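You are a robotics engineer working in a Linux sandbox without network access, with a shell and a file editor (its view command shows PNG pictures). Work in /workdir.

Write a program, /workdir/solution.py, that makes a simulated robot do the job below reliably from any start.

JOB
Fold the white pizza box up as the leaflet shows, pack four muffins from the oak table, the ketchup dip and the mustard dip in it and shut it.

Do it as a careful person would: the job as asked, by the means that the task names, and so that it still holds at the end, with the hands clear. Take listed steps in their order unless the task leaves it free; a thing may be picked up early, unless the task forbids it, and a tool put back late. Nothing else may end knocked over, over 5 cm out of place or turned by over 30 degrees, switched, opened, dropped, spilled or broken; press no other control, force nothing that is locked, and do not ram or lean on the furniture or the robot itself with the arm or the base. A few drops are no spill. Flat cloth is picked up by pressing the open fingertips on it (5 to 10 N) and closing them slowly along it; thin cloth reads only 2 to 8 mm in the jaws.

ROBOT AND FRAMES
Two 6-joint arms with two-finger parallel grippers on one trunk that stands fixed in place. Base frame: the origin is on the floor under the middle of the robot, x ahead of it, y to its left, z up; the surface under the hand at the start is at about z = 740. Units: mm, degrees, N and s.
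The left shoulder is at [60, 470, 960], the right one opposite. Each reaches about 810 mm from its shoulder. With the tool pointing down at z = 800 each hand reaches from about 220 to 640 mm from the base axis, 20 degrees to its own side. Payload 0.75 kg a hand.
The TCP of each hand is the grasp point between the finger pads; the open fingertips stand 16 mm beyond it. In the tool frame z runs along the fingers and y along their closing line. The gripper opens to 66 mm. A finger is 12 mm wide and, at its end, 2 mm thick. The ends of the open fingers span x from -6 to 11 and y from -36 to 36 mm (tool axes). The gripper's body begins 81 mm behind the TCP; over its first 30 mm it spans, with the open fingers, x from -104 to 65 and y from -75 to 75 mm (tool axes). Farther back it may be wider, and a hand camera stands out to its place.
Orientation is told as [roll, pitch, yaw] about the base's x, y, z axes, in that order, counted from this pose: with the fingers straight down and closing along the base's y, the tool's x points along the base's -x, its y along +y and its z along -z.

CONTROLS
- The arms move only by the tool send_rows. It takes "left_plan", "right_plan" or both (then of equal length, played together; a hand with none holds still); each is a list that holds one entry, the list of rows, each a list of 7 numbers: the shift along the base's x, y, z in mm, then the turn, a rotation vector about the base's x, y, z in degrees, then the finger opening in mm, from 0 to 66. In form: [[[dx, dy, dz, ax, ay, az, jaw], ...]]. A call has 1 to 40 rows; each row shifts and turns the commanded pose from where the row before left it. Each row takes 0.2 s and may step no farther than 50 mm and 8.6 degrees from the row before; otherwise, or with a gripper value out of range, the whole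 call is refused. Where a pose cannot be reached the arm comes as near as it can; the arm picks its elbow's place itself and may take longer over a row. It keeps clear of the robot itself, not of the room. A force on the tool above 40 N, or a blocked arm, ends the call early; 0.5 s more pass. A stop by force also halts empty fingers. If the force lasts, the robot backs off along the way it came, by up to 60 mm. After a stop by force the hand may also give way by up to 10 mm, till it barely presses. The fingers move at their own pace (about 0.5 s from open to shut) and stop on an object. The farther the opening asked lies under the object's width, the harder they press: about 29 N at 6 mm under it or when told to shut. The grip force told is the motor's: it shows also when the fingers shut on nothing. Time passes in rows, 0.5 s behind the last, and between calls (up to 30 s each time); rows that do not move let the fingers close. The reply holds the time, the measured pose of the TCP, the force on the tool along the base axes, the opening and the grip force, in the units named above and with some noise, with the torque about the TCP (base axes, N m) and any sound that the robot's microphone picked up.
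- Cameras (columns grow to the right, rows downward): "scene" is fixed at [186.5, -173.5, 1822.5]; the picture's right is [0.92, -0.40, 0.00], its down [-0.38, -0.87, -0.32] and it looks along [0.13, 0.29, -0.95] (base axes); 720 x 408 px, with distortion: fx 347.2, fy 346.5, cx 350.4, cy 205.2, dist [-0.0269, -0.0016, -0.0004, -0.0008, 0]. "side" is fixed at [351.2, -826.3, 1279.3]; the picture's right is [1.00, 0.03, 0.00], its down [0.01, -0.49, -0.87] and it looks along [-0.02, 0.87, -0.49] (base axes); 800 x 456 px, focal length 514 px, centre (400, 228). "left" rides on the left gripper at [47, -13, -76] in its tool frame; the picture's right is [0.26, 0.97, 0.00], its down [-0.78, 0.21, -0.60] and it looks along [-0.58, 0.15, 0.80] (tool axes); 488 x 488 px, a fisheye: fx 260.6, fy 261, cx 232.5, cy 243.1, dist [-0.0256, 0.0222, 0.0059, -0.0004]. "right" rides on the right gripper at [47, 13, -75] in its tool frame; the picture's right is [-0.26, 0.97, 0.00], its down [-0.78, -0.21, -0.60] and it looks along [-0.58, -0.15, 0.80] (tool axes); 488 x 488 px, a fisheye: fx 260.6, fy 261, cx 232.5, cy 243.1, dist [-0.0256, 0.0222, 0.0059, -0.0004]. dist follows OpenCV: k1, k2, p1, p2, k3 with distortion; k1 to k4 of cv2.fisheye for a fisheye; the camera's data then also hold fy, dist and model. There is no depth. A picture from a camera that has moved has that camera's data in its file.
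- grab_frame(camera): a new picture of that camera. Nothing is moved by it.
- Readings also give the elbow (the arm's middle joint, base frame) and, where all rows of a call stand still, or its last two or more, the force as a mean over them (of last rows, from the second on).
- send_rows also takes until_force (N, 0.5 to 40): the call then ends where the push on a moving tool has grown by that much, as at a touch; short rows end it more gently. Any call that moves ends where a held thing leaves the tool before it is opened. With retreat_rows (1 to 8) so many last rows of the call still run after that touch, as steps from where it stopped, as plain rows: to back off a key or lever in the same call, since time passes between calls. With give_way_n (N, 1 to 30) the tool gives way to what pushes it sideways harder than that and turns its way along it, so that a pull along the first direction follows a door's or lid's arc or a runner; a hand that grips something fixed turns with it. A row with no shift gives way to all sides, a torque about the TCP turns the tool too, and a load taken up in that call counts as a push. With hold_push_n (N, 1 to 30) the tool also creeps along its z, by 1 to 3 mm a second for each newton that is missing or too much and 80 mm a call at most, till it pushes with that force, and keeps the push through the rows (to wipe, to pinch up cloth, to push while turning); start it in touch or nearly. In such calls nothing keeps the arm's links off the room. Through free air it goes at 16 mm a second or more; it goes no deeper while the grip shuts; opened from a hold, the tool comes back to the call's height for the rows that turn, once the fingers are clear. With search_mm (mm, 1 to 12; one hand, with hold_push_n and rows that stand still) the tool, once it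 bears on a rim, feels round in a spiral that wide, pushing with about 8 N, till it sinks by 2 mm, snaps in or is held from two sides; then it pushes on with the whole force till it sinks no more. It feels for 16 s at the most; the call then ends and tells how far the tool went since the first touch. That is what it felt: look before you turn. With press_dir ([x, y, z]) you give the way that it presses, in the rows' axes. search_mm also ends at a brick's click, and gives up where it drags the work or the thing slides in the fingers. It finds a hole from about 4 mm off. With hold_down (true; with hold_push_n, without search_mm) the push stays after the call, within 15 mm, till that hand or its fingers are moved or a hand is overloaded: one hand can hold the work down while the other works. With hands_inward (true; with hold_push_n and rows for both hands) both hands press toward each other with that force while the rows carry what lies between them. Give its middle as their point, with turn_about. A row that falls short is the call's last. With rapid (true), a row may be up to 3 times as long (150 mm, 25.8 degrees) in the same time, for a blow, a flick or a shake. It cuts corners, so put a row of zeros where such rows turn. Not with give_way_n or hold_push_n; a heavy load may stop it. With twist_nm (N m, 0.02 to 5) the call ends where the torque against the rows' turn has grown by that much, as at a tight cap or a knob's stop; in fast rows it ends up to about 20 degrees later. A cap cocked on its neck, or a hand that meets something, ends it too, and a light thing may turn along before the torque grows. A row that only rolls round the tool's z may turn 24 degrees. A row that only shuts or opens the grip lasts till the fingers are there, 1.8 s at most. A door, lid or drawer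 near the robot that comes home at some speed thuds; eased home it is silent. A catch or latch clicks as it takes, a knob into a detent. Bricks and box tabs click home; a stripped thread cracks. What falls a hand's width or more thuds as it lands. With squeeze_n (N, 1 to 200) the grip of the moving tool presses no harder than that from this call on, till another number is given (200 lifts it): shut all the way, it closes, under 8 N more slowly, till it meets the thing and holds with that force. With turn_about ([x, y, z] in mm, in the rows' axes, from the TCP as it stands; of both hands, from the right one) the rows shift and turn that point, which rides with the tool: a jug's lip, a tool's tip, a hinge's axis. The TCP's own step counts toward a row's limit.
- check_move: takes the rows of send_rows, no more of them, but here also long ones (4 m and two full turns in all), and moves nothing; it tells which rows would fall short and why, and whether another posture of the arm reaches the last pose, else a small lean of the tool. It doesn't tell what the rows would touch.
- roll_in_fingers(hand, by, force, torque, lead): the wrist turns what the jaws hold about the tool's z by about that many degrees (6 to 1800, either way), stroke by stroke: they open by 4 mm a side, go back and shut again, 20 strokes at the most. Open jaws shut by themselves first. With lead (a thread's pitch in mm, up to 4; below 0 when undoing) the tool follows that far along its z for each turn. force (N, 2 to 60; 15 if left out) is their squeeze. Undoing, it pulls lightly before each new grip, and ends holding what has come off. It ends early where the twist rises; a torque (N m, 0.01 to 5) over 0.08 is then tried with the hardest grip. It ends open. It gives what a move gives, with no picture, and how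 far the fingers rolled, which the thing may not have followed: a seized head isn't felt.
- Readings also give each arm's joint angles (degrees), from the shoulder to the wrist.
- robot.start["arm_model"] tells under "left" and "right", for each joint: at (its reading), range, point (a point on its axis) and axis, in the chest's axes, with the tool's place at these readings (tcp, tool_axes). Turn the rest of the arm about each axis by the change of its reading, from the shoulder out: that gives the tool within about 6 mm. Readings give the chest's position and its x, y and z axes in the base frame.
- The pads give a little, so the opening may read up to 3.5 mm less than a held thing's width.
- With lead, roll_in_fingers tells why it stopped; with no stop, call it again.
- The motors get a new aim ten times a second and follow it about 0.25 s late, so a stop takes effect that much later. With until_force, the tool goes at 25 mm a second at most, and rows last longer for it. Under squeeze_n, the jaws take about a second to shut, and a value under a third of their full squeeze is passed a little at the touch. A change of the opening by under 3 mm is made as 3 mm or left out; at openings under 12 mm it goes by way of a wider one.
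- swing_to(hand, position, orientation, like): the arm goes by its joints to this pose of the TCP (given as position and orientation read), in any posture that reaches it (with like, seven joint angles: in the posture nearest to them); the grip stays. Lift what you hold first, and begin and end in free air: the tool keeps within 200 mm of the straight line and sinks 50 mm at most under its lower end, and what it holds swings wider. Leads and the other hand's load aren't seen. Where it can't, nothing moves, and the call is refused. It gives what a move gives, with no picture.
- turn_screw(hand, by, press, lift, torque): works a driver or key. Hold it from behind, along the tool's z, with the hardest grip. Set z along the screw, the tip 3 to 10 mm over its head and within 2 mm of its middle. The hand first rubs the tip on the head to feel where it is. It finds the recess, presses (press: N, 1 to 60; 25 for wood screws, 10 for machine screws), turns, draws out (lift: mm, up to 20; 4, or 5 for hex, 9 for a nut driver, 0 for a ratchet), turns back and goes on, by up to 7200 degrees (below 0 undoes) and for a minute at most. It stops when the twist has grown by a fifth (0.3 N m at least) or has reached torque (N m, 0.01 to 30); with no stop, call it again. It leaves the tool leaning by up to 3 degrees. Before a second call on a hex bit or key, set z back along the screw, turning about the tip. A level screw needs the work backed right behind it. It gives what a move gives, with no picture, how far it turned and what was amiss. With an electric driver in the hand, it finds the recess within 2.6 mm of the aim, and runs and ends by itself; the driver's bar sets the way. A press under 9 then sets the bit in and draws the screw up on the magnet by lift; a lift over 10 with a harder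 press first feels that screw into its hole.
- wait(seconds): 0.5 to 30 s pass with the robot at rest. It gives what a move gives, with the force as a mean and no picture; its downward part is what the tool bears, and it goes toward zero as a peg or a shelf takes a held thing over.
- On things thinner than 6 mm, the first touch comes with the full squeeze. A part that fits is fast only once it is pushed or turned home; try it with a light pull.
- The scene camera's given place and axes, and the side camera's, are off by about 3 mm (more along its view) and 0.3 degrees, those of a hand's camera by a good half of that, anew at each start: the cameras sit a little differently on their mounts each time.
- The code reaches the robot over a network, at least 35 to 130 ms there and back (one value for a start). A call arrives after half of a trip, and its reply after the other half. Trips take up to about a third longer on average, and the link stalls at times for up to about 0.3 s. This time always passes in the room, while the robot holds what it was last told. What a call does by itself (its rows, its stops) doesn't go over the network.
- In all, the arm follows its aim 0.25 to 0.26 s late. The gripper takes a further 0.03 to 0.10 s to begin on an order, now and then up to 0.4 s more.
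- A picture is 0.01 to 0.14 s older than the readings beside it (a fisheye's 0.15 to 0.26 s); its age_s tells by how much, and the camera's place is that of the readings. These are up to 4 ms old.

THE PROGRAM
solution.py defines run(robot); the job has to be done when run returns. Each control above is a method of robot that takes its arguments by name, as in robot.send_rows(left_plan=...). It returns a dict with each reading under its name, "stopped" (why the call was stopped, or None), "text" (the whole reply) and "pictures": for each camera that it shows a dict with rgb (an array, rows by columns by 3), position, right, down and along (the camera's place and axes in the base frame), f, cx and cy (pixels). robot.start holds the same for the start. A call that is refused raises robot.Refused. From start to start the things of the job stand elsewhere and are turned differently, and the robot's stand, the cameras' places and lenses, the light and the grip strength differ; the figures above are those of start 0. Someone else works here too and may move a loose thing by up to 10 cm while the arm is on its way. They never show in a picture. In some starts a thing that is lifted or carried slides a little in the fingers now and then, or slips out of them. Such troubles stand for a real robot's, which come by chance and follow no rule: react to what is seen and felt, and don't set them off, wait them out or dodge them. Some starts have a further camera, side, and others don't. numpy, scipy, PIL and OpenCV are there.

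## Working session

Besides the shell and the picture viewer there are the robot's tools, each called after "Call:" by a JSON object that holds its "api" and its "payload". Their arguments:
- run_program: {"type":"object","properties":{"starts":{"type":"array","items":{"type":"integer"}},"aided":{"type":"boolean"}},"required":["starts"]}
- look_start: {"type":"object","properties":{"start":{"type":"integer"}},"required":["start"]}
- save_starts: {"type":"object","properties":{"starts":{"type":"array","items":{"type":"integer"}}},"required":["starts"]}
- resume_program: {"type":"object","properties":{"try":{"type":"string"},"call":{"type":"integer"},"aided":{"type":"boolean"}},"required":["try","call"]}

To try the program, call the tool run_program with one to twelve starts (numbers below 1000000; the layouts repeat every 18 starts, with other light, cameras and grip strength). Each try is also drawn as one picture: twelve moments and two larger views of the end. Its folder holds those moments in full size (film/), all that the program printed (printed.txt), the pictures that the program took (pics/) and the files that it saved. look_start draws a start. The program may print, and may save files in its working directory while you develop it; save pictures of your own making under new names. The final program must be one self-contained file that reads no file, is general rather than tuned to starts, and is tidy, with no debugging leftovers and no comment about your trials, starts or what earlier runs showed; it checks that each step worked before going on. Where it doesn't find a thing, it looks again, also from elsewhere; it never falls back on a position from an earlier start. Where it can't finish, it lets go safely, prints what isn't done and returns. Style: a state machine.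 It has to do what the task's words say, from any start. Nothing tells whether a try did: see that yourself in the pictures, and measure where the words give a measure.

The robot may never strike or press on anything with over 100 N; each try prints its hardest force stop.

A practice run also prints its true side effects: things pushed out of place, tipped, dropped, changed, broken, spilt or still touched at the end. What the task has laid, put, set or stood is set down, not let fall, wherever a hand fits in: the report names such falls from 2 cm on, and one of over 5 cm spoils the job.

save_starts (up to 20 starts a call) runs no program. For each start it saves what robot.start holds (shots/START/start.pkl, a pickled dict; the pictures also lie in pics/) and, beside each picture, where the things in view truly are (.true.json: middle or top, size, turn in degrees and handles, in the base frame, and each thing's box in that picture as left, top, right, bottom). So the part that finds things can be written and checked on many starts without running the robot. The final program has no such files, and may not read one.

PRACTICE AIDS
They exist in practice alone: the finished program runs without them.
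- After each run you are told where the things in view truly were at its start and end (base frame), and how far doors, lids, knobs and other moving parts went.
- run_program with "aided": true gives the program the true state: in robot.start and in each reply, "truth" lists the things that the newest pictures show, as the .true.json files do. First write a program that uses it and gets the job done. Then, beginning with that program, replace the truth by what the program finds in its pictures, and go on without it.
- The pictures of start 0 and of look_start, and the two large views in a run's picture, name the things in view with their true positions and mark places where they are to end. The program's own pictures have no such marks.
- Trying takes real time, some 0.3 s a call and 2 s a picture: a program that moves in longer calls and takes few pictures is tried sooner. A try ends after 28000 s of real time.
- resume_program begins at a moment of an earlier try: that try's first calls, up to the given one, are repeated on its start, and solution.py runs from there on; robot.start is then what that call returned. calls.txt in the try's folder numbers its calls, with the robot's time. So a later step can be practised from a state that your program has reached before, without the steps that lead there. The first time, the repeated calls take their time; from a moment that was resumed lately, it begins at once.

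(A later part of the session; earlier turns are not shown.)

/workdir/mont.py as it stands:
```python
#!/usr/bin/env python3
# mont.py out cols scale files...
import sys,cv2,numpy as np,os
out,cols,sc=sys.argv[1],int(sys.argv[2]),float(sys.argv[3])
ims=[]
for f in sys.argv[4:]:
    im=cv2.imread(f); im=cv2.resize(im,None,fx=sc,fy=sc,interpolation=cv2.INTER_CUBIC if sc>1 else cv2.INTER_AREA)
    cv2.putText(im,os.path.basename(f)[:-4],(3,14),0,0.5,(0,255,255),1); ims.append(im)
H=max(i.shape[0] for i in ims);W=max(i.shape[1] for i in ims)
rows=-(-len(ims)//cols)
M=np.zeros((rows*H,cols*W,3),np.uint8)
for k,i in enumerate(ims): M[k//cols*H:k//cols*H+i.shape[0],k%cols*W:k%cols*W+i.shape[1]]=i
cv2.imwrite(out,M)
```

View /workdir/tmp/m.png

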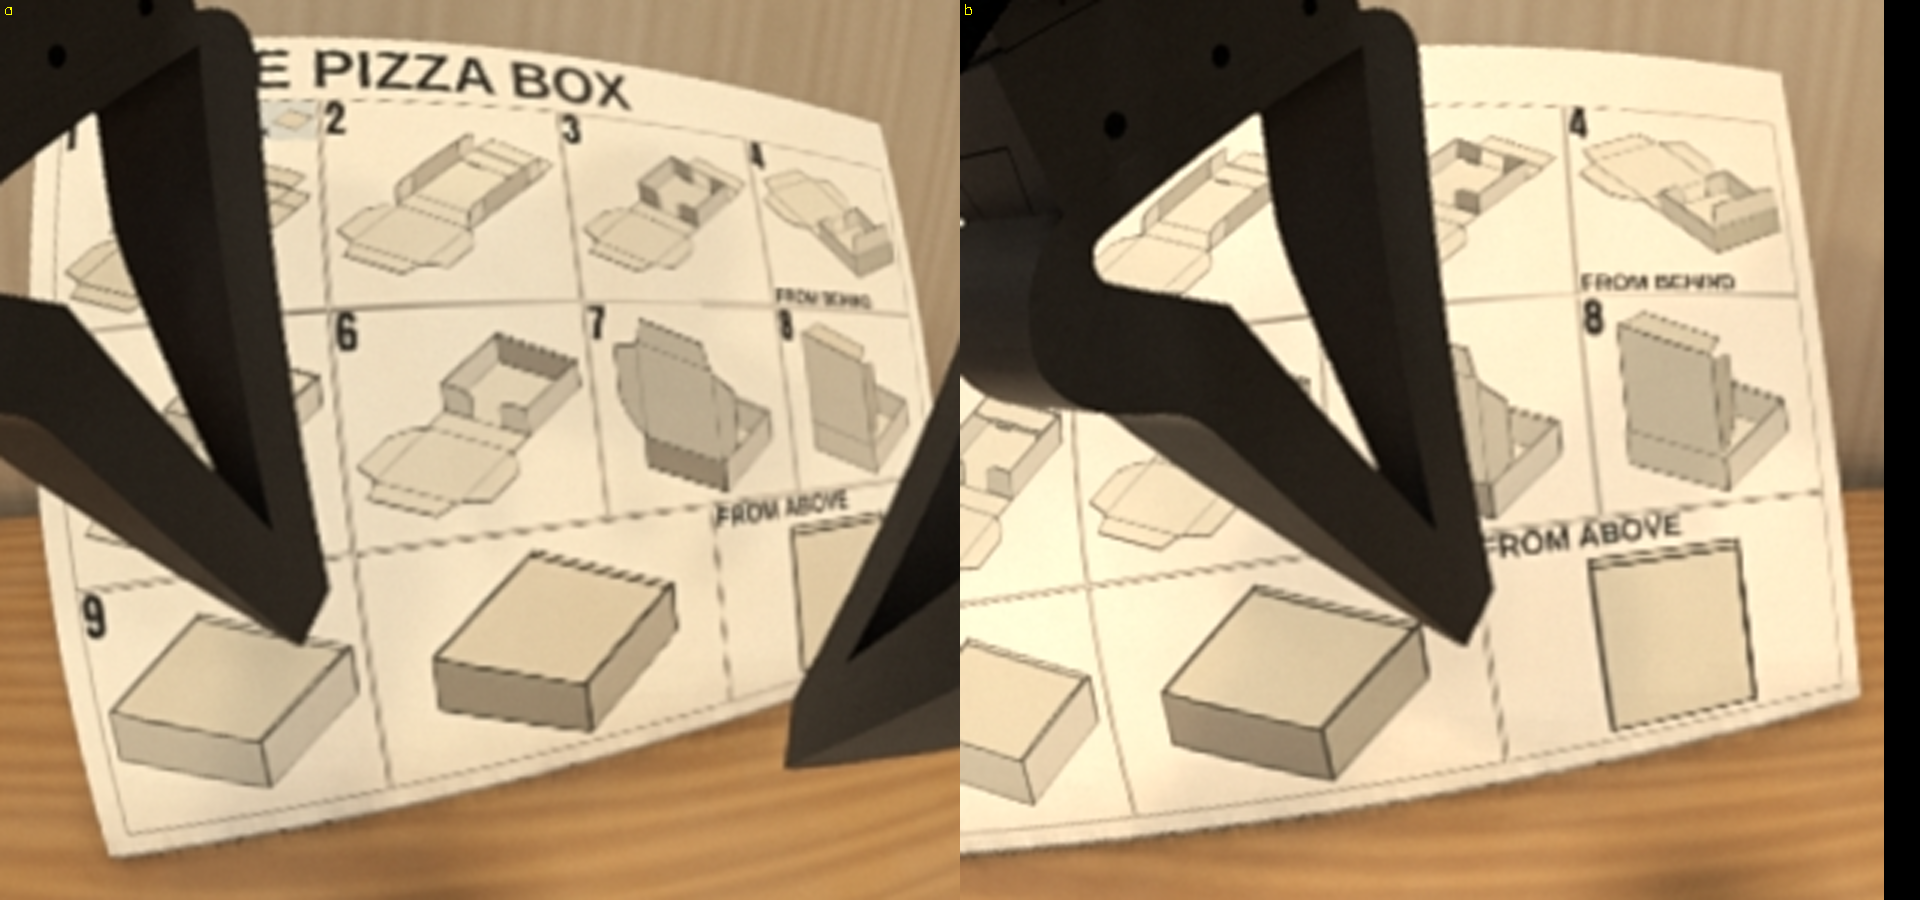

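View /workdir/tmp/d.png

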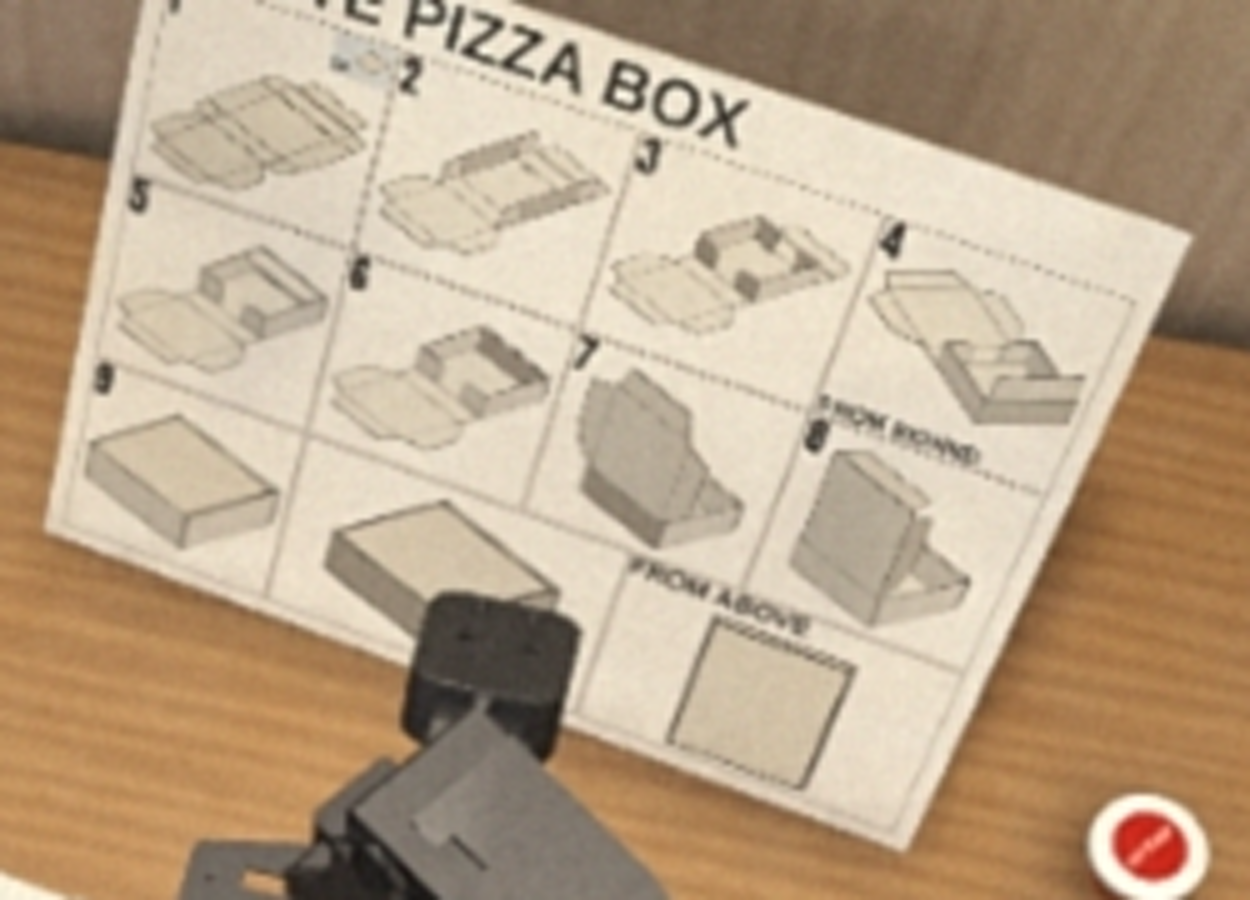

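```bash
cd /workdir; python3 - <<'E'
import json,glob,numpy as np,collections
acc=collections.defaultdict(list)
for s in range(18):
    T={}
    for f in glob.glob(f'shots/{s}/pics/*.true.json'):
        for x in json.load(open(f))['things']: T[x['name']]=x
    b=T['white pizza box']
    # refine yaw from the far pivots
    c=np.array(b['centre'][:2]); th=np.radians(b['yaw']-180)
    pts=[np.array(T[n]['centre'][:2])-c for n in ('white pizza box lid','white pizza box back wall') if n in T]
    if 'white pizza box lid' in T:
        d=-pts[0]; th=np.arctan2(d[1],d[0])-np.pi/2
    R=np.array([[np.cos(th),np.sin(th)],[-np.sin(th),np.cos(th)]])
    for n,x in T.items():
        if 'pivot' in x:
            h=x.get('handles',[[np.nan]*3])[0]
            acc[n].append([*(R@(np.array(x['pivot'][:2])-c)),*(R@(np.array(x['centre'][:2])-c)),*(R@(np.array(h[:2])-c)),*x['shut_open']])
        elif 'inside' in n: acc[n].append([*(R@(np.array(x['top'][:2])-c))])
np.set_printoptions(precision=1,suppress=True)
for n,v in acc.items(): print(n,len(v),np.mean(v,0))
E
cat > geo.py <<'E'
import numpy as np, cv2, json
from scipy.spatial.transform import Rotation as Rot
def loadcam(path):
    c=json.load(open(path[:-4]+'.json')); c['rgb']=cv2.imread(path)[:,:,::-1].copy(); return c
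def camR(c): return np.array([c['right'],c['down'],c['along']],float).T
def proj(c,P,R=None,t=None):
    R=camR(c) if R is None else R; t=np.array(c['position'],float) if t is None else t
    Q=(np.asarray(P,float)-t)@R
    d=c.get('dist'); fy=c.get('fy',c['f'])
    if c.get('model')=='fisheye':
        r=np.hypot(Q[...,0],Q[...,1])+1e-9; th=np.arctan2(r,Q[...,2]); t2=th*th
        s=th*(1+t2*(d[0]+t2*(d[1]+t2*(d[2]+t2*d[3]))))/r
        x,y=Q[...,0]*s,Q[...,1]*s
    else:
        x,y=Q[...,0]/Q[...,2],Q[...,1]/Q[...,2]
        if d is not None:
            r2=x*x+y*y; k=1+r2*(d[0]+r2*(d[1]+r2*d[4]))
            x,y=x*k+2*d[2]*x*y+d[3]*(r2+2*x*x),y*k+d[2]*(r2+2*y*y)+2*d[3]*x*y
    return np.stack([c['f']*x+c['cx'],fy*y+c['cy']],-1)
def rect(c,o,th,xr,yr,res,z=743,R=None,t=None):
    """top view: picture up = box +X, picture left = box +Y"""
    xs=np.arange(xr[1],xr[0],-res); ys=np.arange(yr[1],yr[0],-res)
    X,Y=np.meshgrid(xs,ys,indexing='ij')
    P=np.stack([o[0]+X*np.cos(th)-Y*np.sin(th),o[1]+X*np.sin(th)+Y*np.cos(th),np.full_like(X,z,dtype=float)],-1)
    uv=proj(c,P,R,t).astype(np.float32)
    return cv2.remap(c['rgb'],uv[...,0],uv[...,1],cv2.INTER_CUBIC)
E
python3 - <<'E'
import sys; sys.path.insert(0,'/workdir')
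from geo import *
ims=[]
for f in ['003_scene','000_right','016_left']:
    c=loadcam(f'/workdir/runs/002_start0/pics/{f}.png')
    im=rect(c,(354,142.6),np.radians(-15.2),(-190,190),(-420,260),0.8)
    for y in (96.5,-96.5,153.8,-154,160,-336): cv2.line(im,(int((260-y)/.8),0),(int((260-y)/.8),30),(0,0,255),1)
    for x in (91.5,-91.5): cv2.line(im,(0,int((190-x)/.8)),(30,int((190-x)/.8)),(0,0,255),1)
    ims.append(im)
cv2.imwrite('/workdir/tmp/m.png',np.vstack(ims)[:,:,::-1])
E
```

```text
white pizza box inside 18 [ 0.1 -1.6]
white pizza box back wall 17 [   0.   -96.6    0.  -125.2    nan    nan   90.     0. ]
white pizza box left back ear 8 [ 120.9  -93.2  120.1 -122.7  108.9 -145.1   90.     0. ]
white pizza box lid 11 [  -0.2 -153.4   -0.  -245.1    nan    nan   90.     0. ]
white pizza box left lid wing 4 [  86.9 -245.   109.6 -249.3  127.9 -262.4   90.     0. ]
white pizza box left side 3 [ 91.4  -0.2 120.2   0.4   nan   nan  90.    0. ]
white pizza box right back ear 18 [-120.4  -93.3 -119.7 -122.7 -115.5 -145.2   90.     0. ]
white pizza box right lid wing 15 [ -86.8 -245.4 -109.3 -249.2 -127.8 -262.5   90.     0. ]
white pizza box right side 14 [ -91.5   -0.1 -120.2   -0.2    nan    nan   90.     0. ]
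white pizza box inner wall 13 [ -0.  160.3   0.  188.6  -0.  208.7  90.    0. ]
white pizza box wall top 13 [ -0.1 153.7  -0.1 157.1   nan   nan  90.    0. ]
white pizza box front wall 11 [  0.2  96.7   0.1 125.3   nan   nan  90.    0. ]
white pizza box left front ear 5 [120.6  93.6 119.6 122.9 108.3 145.5  90.    0. ]
white pizza box right front ear 12 [-120.8   93.2 -120.   122.5 -115.7  145.    90.     0. ]
```

View /workdir/tmp/m.png

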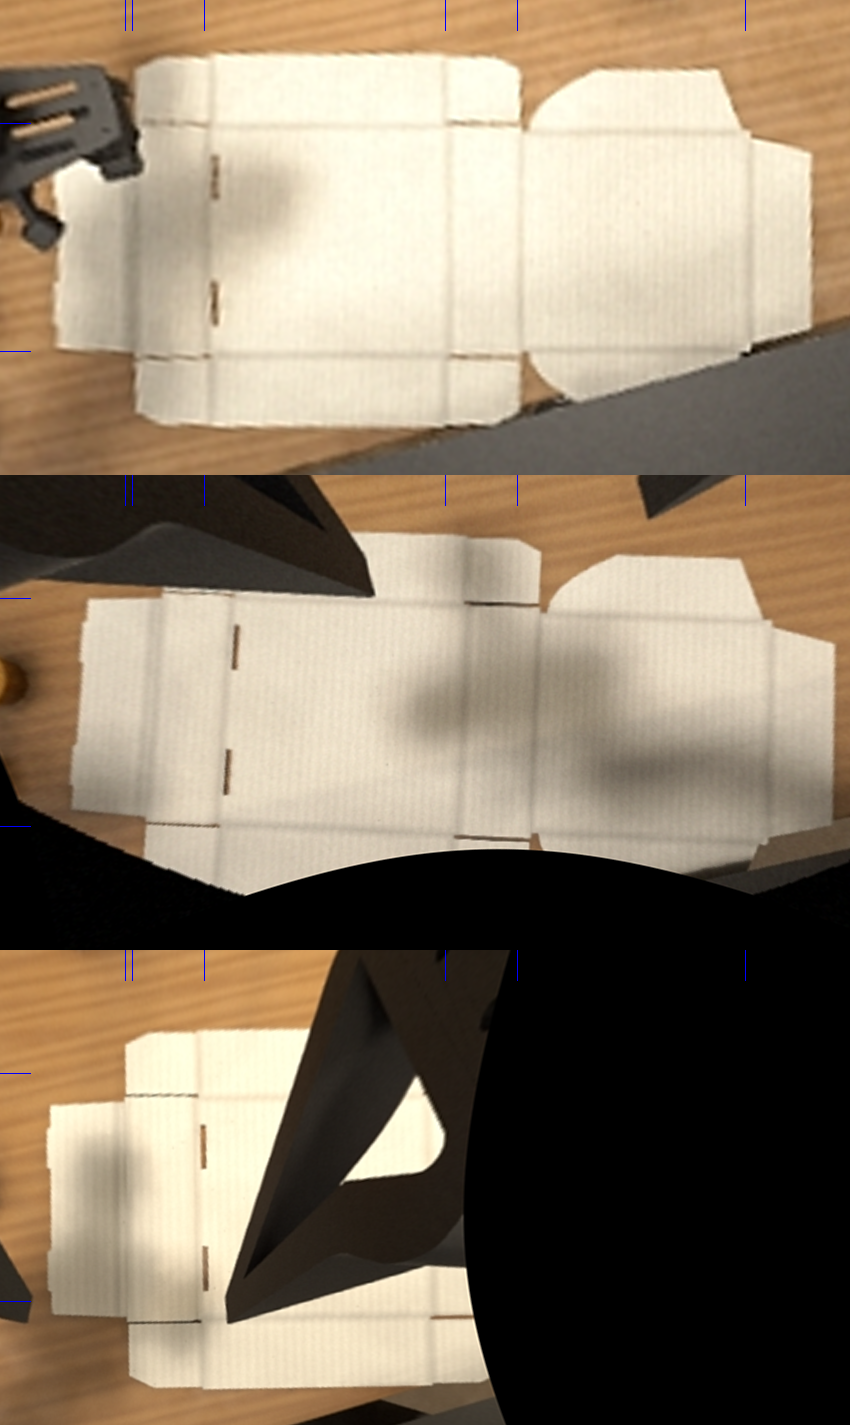

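```bash
cd /workdir
cat > kin.py <<'E'
import numpy as np
from scipy.spatial.transform import Rotation as Rot
R0=np.diag([-1.,1,-1])
def ori2R(o): return Rot.from_euler('xyz',o,degrees=True).as_matrix()@R0
def R2ori(R): return Rot.from_matrix(R@R0.T).as_euler('xyz',degrees=True)
def Rx(a):
    c,s=np.cos(np.radians(a)),np.sin(np.radians(a)); return np.array([[1,0,0],[0,c,-s],[0,s,c]])
def Ry(a):
    c,s=np.cos(np.radians(a)),np.sin(np.radians(a)); return np.array([[c,0,s],[0,1,0],[-s,0,c]])
def Rz(a):
    c,s=np.cos(np.radians(a)),np.sin(np.radians(a)); return np.array([[c,-s,0],[s,c,0],[0,0,1]])
SG={'left':-1,'right':1}
SH={'left':np.array([60.,470,960]),'right':np.array([60.,-470,960])}
LO=np.array([-175,-104,2,-175,-105,-175.]);HI=np.array([175,70,178,175,126,175.])
def q6(q): return np.array([q[0],q[1],q[3],q[4],q[5],q[6]],float)
def fk(h,q,full=False):
    s=SG[h]; R1=Rz(s*q[0]); R2=R1@Ry(q[1]); e=SH[h]+R2@[60,0,300]; R3=R2@Ry(q[2]); w=e+300*R3[:,2]
    R4=R3@Rz(s*q[3]); R5=R4@Ry(q[4]); R=R5@Rz(s*q[5]); p=w+200*R[:,2]
    if full: return p,R,[SH[h],SH[h],e,w,w,w],[s*R1[:,2],R1[:,1],R1[:,1],s*R3[:,2],R4[:,1],s*R[:,2]]
    return p,R
def ik(h,p,R):
    s=SG[h]; w=p-200*R[:,2]-SH[h]; hd=np.degrees(np.arctan2(w[1],w[0])); r=np.hypot(w[0],w[1]); D=np.hypot(r,w[2])
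    L=np.hypot(60,300); off=np.degrees(np.arctan2(60,300))
    c=(L*L+D*D-300**2)/(2*L*D)
    if abs(c)>1: return None
    a=np.degrees(np.arctan2(r,w[2])-np.arccos(c)); b=np.degrees(np.arccos(np.clip((D*D-L*L-300**2)/(2*L*300),-1,1)))
    q2=a-off; q3=b+off
    M=(Rz(hd)@Ry(q2+q3)).T@R
    q5=np.degrees(np.arccos(np.clip(M[2,2],-1,1))); q4=np.degrees(np.arctan2(M[1,2],M[0,2])); q6_=np.degrees(np.arctan2(M[2,1],-M[2,0]))
    return np.array([s*hd,q2,q3,s*q4,q5,s*q6_])
def ok(h,p,R,m=3):
    q=ik(h,p,R)
    return q is not None and (q>LO+m).all() and (q<HI-m).all() and q[2]>20 and q[4]>12
E
cat > base.py <<'E'
import cv2, pickle
class B:
    def __init__(s,robot):
        s.r=robot; s.last=robot.start; s.log=[]
        s.p={h:np.array(robot.start[h+'_position']) for h in('left','right')}
        s.R={h:ori2R(robot.start[h+'_orientation']) for h in('left','right')}
        s.j={h:66. for h in s.p}
    def go(s,h,p,R,j=None,step=40,hold=0,quiet=False,**k):
        p=np.array(p,float)
        if j is not None: s.j[h]=j
        rv=Rot.from_matrix(R@s.R[h].T).as_rotvec(degrees=True); d=p-s.p[h]
        n=int(max(1,np.ceil(np.linalg.norm(d)/step),np.ceil(np.linalg.norm(rv)/8)))
        rows=[[*(d/n),*(rv/n),s.j[h]]]*n+[[0]*6+[s.j[h]]]*hold
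        r=s.r.send_rows(**{h+'_plan':[[list(map(float,x)) for x in rows]]},**k)
        s.p[h]=p; s.R[h]=R; s.last=r
        if not quiet: print(h,'cmd',p.round(1),R2ori(R).round(1),'got',r[h+'_position'],r[h+'_orientation'],r[h+'_force'],r['stopped'],r['time_s'])
        return r
    def pic(s,c):
        r=s.r.grab_frame(camera=c); p=r['pictures'][c]
        s.log.append(dict(cam=c,pic=p,read={k:v for k,v in s.last.items() if k not in('pictures','text','truth')},truth=r.get('truth'),cmd={h:(s.p[h].copy(),s.R[h].copy()) for h in s.p}))
        return p
    def save(s): pickle.dump(s.log,open('log.pkl','wb'))
E
cat > exp.py <<'E'
def run(robot):
    b=B(robot); rng=np.random.default_rng(1)
    box=[t for t in robot.start['truth'] if t['name']=='white pizza box'][0]
    c=np.array(box['centre']); Rb=Rz(box['yaw']-180)
    park={'left':[330,480,1000],'right':[330,-480,1000]}
    b.go('right',park['right'],R0); b.go('left',park['left'],R0); b.pic('scene')
    for h in('left','right'):
        n=0
        while n<30:
            p=c+Rb@[rng.uniform(-110,110),rng.uniform(-100,150) if h=='left' else rng.uniform(-330,80),0]; p[2]=rng.uniform(800,900)
            hd=np.degrees(np.arctan2(*(p-SH[h])[[1,0]]))
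            R=Rz(hd+rng.uniform(-50,50))@Ry(-rng.uniform(-15,40))@R0@Rz(rng.uniform(-90,90))
            if not ok(h,p,R) or abs(ik(h,p,R)[5])>120: continue
            cam=p+R@[47,0,-76]; d=R@[-0.3,0,0.95]; hit=cam+d*(743-cam[2])/d[2]; hb=Rb.T@(hit-c)
            if abs(hb[0])>110 or hb[1]>150 or hb[1]<-330: continue
            if any((p+R@[x,y,-z])[2]<830 or (p+R@[x,y,-z])[0]>600 for x in(-130,65) for y in(-75,75) for z in (81,160)): continue
            if not all(ok(h,b.p[h]+(p-b.p[h])*t,Rot.from_rotvec(Rot.from_matrix(R@b.R[h].T).as_rotvec()*t).as_matrix()@b.R[h],0) for t in np.linspace(0.1,1,10)): continue
            b.go(h,p,R,hold=3); b.pic(h); n+=1
        b.go(h,park[h],R0)
    b.save()
E
cat kin.py base.py exp.py > solution.py; python3 - <<'E'
import sys,pickle; sys.path.insert(0,'/workdir')
from kin import *
d=pickle.load(open('/workdir/shots/0/start.pkl','rb'))
for h in SG:
    q=q6(d['arm_model'][h]['at']); p,R=fk(h,q); print(p,R2ori(R),d[h+'_position'],d[h+'_orientation'],ik(h,p,R),q)
E
```

```text
[ 343.10482919  317.72939191 1064.34189994] [ 0.30135607  0.3717334  -0.13887317] [342.9, 318.0, 1064.5] [0.3, 0.3, -0.1] [ 2.833e+01 -6.980e+00  9.712e+01 -9.000e-02  9.033e+01  2.819e+01] [ 2.833e+01 -6.980e+00  9.712e+01 -9.000e-02  9.033e+01  2.819e+01]
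[354.05630221   7.05151575 978.44041685] [-0.80082367  0.53020355  0.14545579] [354.0, 6.7, 979.0] [-0.8, 0.5, 0.1] [5.8340e+01 5.3710e+01 1.8990e+01 3.0000e-02 1.0826e+02 5.8200e+01] [5.8340e+01 5.3710e+01 1.8990e+01 3.0000e-02 1.0826e+02 5.8200e+01]
```

Call:
{"api": "run_program", "payload": {"starts": [12], "aided": true}}

```text
start 12: the program ran to its end; ended at 198 s after 125 calls; force stops 0; side effects: none; picture: runs/003_start12/film.png
truly, at the start (base frame, mm): white pizza box middle [385.0, 121.0, 741.0], turned -164.0 degrees; muffin middle [571.0, 278.0, 756.0], turned 50.0 degrees; white pizza box inside top [385.0, 119.0, 743.0], turned -164.0 degrees; muffin middle [573.0, 392.0, 756.0], turned 145.0 degrees; muffin middle [393.0, 402.0, 756.0], turned 9.0 degrees; muffin middle [299.0, 394.0, 756.0], turned -26.0 degrees; ketchup dip middle [334.0, -292.0, 755.0], turned -6.0 degrees; mustard dip middle [317.0, -419.0, 755.0], turned 23.0 degrees; white pizza box left front ear middle [466.0, 272.0, 741.0], turned to -0.0 degrees (shut 90.0, open 0.0); white pizza box inner wall middle [333.0, 302.0, 741.0], turned to -0.0 degrees (shut 90.0, open 0.0); white pizza box wall top middle [341.0, 272.0, 741.0], turned to -0.0 degrees (shut 90.0, open 0.0); white pizza box right back ear middle [304.0, -30.0, 741.0], turned to 0.0 degrees (shut 90.0, open 0.0); white pizza box front wall middle [350.0, 241.0, 741.0], turned to -0.0 degrees (shut 90.0, open 0.0); white pizza box right side middle [270.0, 87.0, 741.0], turned to 0.0 degrees (shut 90.0, open 0.0); white pizza box back wall middle [420.0, 0.0, 741.0], turned to -0.0 degrees (shut 90.0, open 0.0); white pizza box right lid wing middle [349.0, -149.0, 741.0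], turned to 0.0 degrees (shut 90.0, open 0.0)
truly, at the end (base frame, mm): white pizza box middle [385.0, 120.0, 741.0], turned -164.0 degrees; muffin middle [571.0, 278.0, 756.0], turned 50.0 degrees; white pizza box inside top [386.0, 118.0, 743.0], turned -164.0 degrees; muffin middle [573.0, 392.0, 756.0], turned 145.0 degrees; muffin middle [393.0, 402.0, 756.0], turned 9.0 degrees; muffin middle [299.0, 394.0, 756.0], turned -26.0 degrees; ketchup dip middle [334.0, -292.0, 755.0], turned -6.0 degrees; mustard dip middle [317.0, -419.0, 755.0], turned 23.0 degrees; white pizza box inner wall middle [333.0, 301.0, 742.0], turned to -0.0 degrees (shut 90.0, open 0.0); white pizza box right lid wing middle [349.0, -150.0, 741.0], turned to 0.0 degrees (shut 90.0, open 0.0); white pizza box lid flap middle [486.0, -226.0, 741.0], turned to 0.0 degrees (shut 90.0, open 0.0); white pizza box wall top middle [341.0, 271.0, 742.0], turned to -0.0 degrees (shut 90.0, open 0.0); white pizza box front wall middle [350.0, 240.0, 742.0], turned to 0.0 degrees (shut 90.0, open 0.0); white pizza box left front ear middle [466.0, 271.0, 742.0], turned to 0.0 degrees (shut 90.0, open 0.0); white pizza box lid middle [453.0, -116.0, 741.0], turned to 0.0 degrees (shut 90.0, open 0.0); white pizza box right front ear middle [236.0, 204.0, 742.0], turned to 0.0 degrees (shut 90.0, open 0.0)
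truly, parts that move: white pizza box left front ear turns from 90 (shut) to 0 (open) degrees: -0 at the start, -0 to -0 on the way, 0 at the end; white pizza box inner wall turns from 90 (shut) to 0 (open) degrees: -0 at the start, -0 to -0 on the way, -0 at the end; white pizza box wall top turns from 90 (shut) to 0 (open) degrees: -0 at the start, -0 to -0 on the way, -0 at the end; white pizza box right back ear turns from 90 (shut) to 0 (open) degrees: 0 at the start, 0 to 0 on the way, 0 at the end; white pizza box front wall turns from 90 (shut) to 0 (open) degrees: -0 at the start, -0 to -0 on the way, 0 at the end; white pizza box right side turns from 90 (shut) to 0 (open) degrees: 0 at the start, 0 to 0 on the way, 0 at the end; white pizza box back wall turns from 90 (shut) to 0 (open) degrees: -0 at the start, -0 to -0 on the way, 0 at the end; white pizza box right lid wing turns from 90 (shut) to 0 (open) degrees: 0 at the start, 0 to 0 on the way, 0 at the end
d [373.4 -74.9 854.3] [ -8.2   0.9 -39.6] got [369.5, -80.7, 858.5] [-8.1, 0.1, -39.3] [-9.8, -11.9, -1.0] None 137.8
right cmd [358.  -26.5 838.6] [  1.2   0.4 139.4] got [355.2, -34.7, 842.1] [3.8, 0.1, 139.1] [-8.2, -11.2, 0.2] None 143.6
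right cmd [415.4 -63.9 897.4] [-18.6  -2.2  99.3] got [412.2, -68.2, 883.9] [-15.2, -1.1, 99.7] [8.7, 11.5, -1.7] None 146.0
right cmd [381.1 -56.5 853.3] [-0.  -0.2 32.3] got [377.9, -62.6, 857.5] [0.9, 0.1, 32.6] [-7.8, -8.3, 0.5] None 149.1
right cmd [379.8 117.4 864.3] [-27.7 -18.4 126.7] got [378.6, 108.8, 862.6] [-25.0, -18.3, 126.3] [-6.1, -10.2, 1.3] None 152.7
right cmd [347.7 -65.1 813.7] [-15.2  -6.6 127.4] got [342.6, -72.3, 803.3] [-11.3, -6.9, 126.9] [6.8, 10.6, -3.1] None 154.9
right cmd [458.8  36.2 842.3] [-25.7 -19.9 148.3] got [455.6, 32.6, 841.6] [-22.8, -20.4, 148.0] [-15.1, -14.2, 0.6] None 156.9
right cmd [ 355.8 -160.3  831.1] [  4.6  -1.8 -19.4] got [349.9, -167.4, 826.2] [4.3, -1.6, -19.3] [7.6, 8.0, -3.9] None 162.4
right cmd [352.7 -98.2 825.5] [ -4.6  -1.3 150.8] got [350.5, -107.0, 830.8] [-2.4, -2.2, 150.2] [-7.7, -9.3, 0.9] None 168.0
right cmd [411.6 -75.3 871.7] [  3.  -23.   22.8] got [408.0, -87.1, 859.8] [3.3, -21.0, 23.2] [-1.8, -3.6, -4.8] None 172.4
right cmd [351.5 -51.  853.5] [ -0.1 -17.9  49. ] got [353.6, -59.9, 851.3] [1.3, -17.3, 48.1] [2.4, 2.5, -1.7] None 174.5
right cmd [380.1  69.2 832.9] [-23.2  -9.7 138.5] got [378.8, 58.8, 832.3] [-20.5, -10.1, 138.1] [-7.4, -11.9, 1.0] None 177.9
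right cmd [ 399.3 -187.9  807.4] [ -8.7   5.  -63.9] got [384.0, -52.3, 807.1] [-20.0, -0.9, -151.7] [8.9, 9.7, -4.0] None 180.5
right cmd [ 465.2 -144.5  852.5] [-9.9 -7.4 96.5] got [382.9, -53.4, 807.0] [-19.9, -1.2, -151.2] [-0.2, 1.5, -4.8] None 181.4
right cmd [363.7 143.  838.4] [-28.5 -23.2 118.1] got [310.4, 172.4, 808.1] [-27.6, 17.8, -139.4] [-9.7, -18.5, 2.0] None 183.4
right cmd [469.    8.1 878.7] [ -6.1 -13.6  59.9] got [410.2, 36.1, 829.5] [-22.3, -5.5, 170.2] [6.5, 7.7, -4.5] None 186.0
right cmd [ 416.3 -198.4  877. ] [  2.2   1.2 143.1] got [380.9, -77.4, 836.3] [-15.3, -12.3, -143.5] [11.2, 11.1, -3.8] None 188.1
right cmd [348.8  23.  853. ] [14.2 -9.2 -3.6] got [315.2, 144.6, 826.7] [-23.1, -22.7, 73.0] [-6.2, -19.8, 1.5] None 193.1
right cmd [360.  -17.4 809.8] [ 28.5  -0.1 -32. ] got [321.8, 99.7, 763.2] [-10.3, -32.9, 39.5] [4.4, 16.9, -4.3] None 195.1
right cmd [ 330. -480. 1000.] [0. 0. 0.] got [294.7, -350.3, 978.7] [-17.2, -7.4, 73.9] [6.3, 5.3, 1.3] None 198.4
```

```bash
cd /workdir; ls runs/003_start12; ls runs/003_start12/pics/*.png | wc -l; ./mont.py tmp/m.png 4 0.8 $(ls runs/003_start12/pics/*_left.png | sed -n '2p;5p;8p;11p;14p;17p') $(ls runs/003_start12/pics/*_right.png | sed -n '2p;5p;8p;11p;14p;17p')
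```

```text
calls.txt
film
film.png
log.pkl
pics
printed.txt
solution.py
65
```

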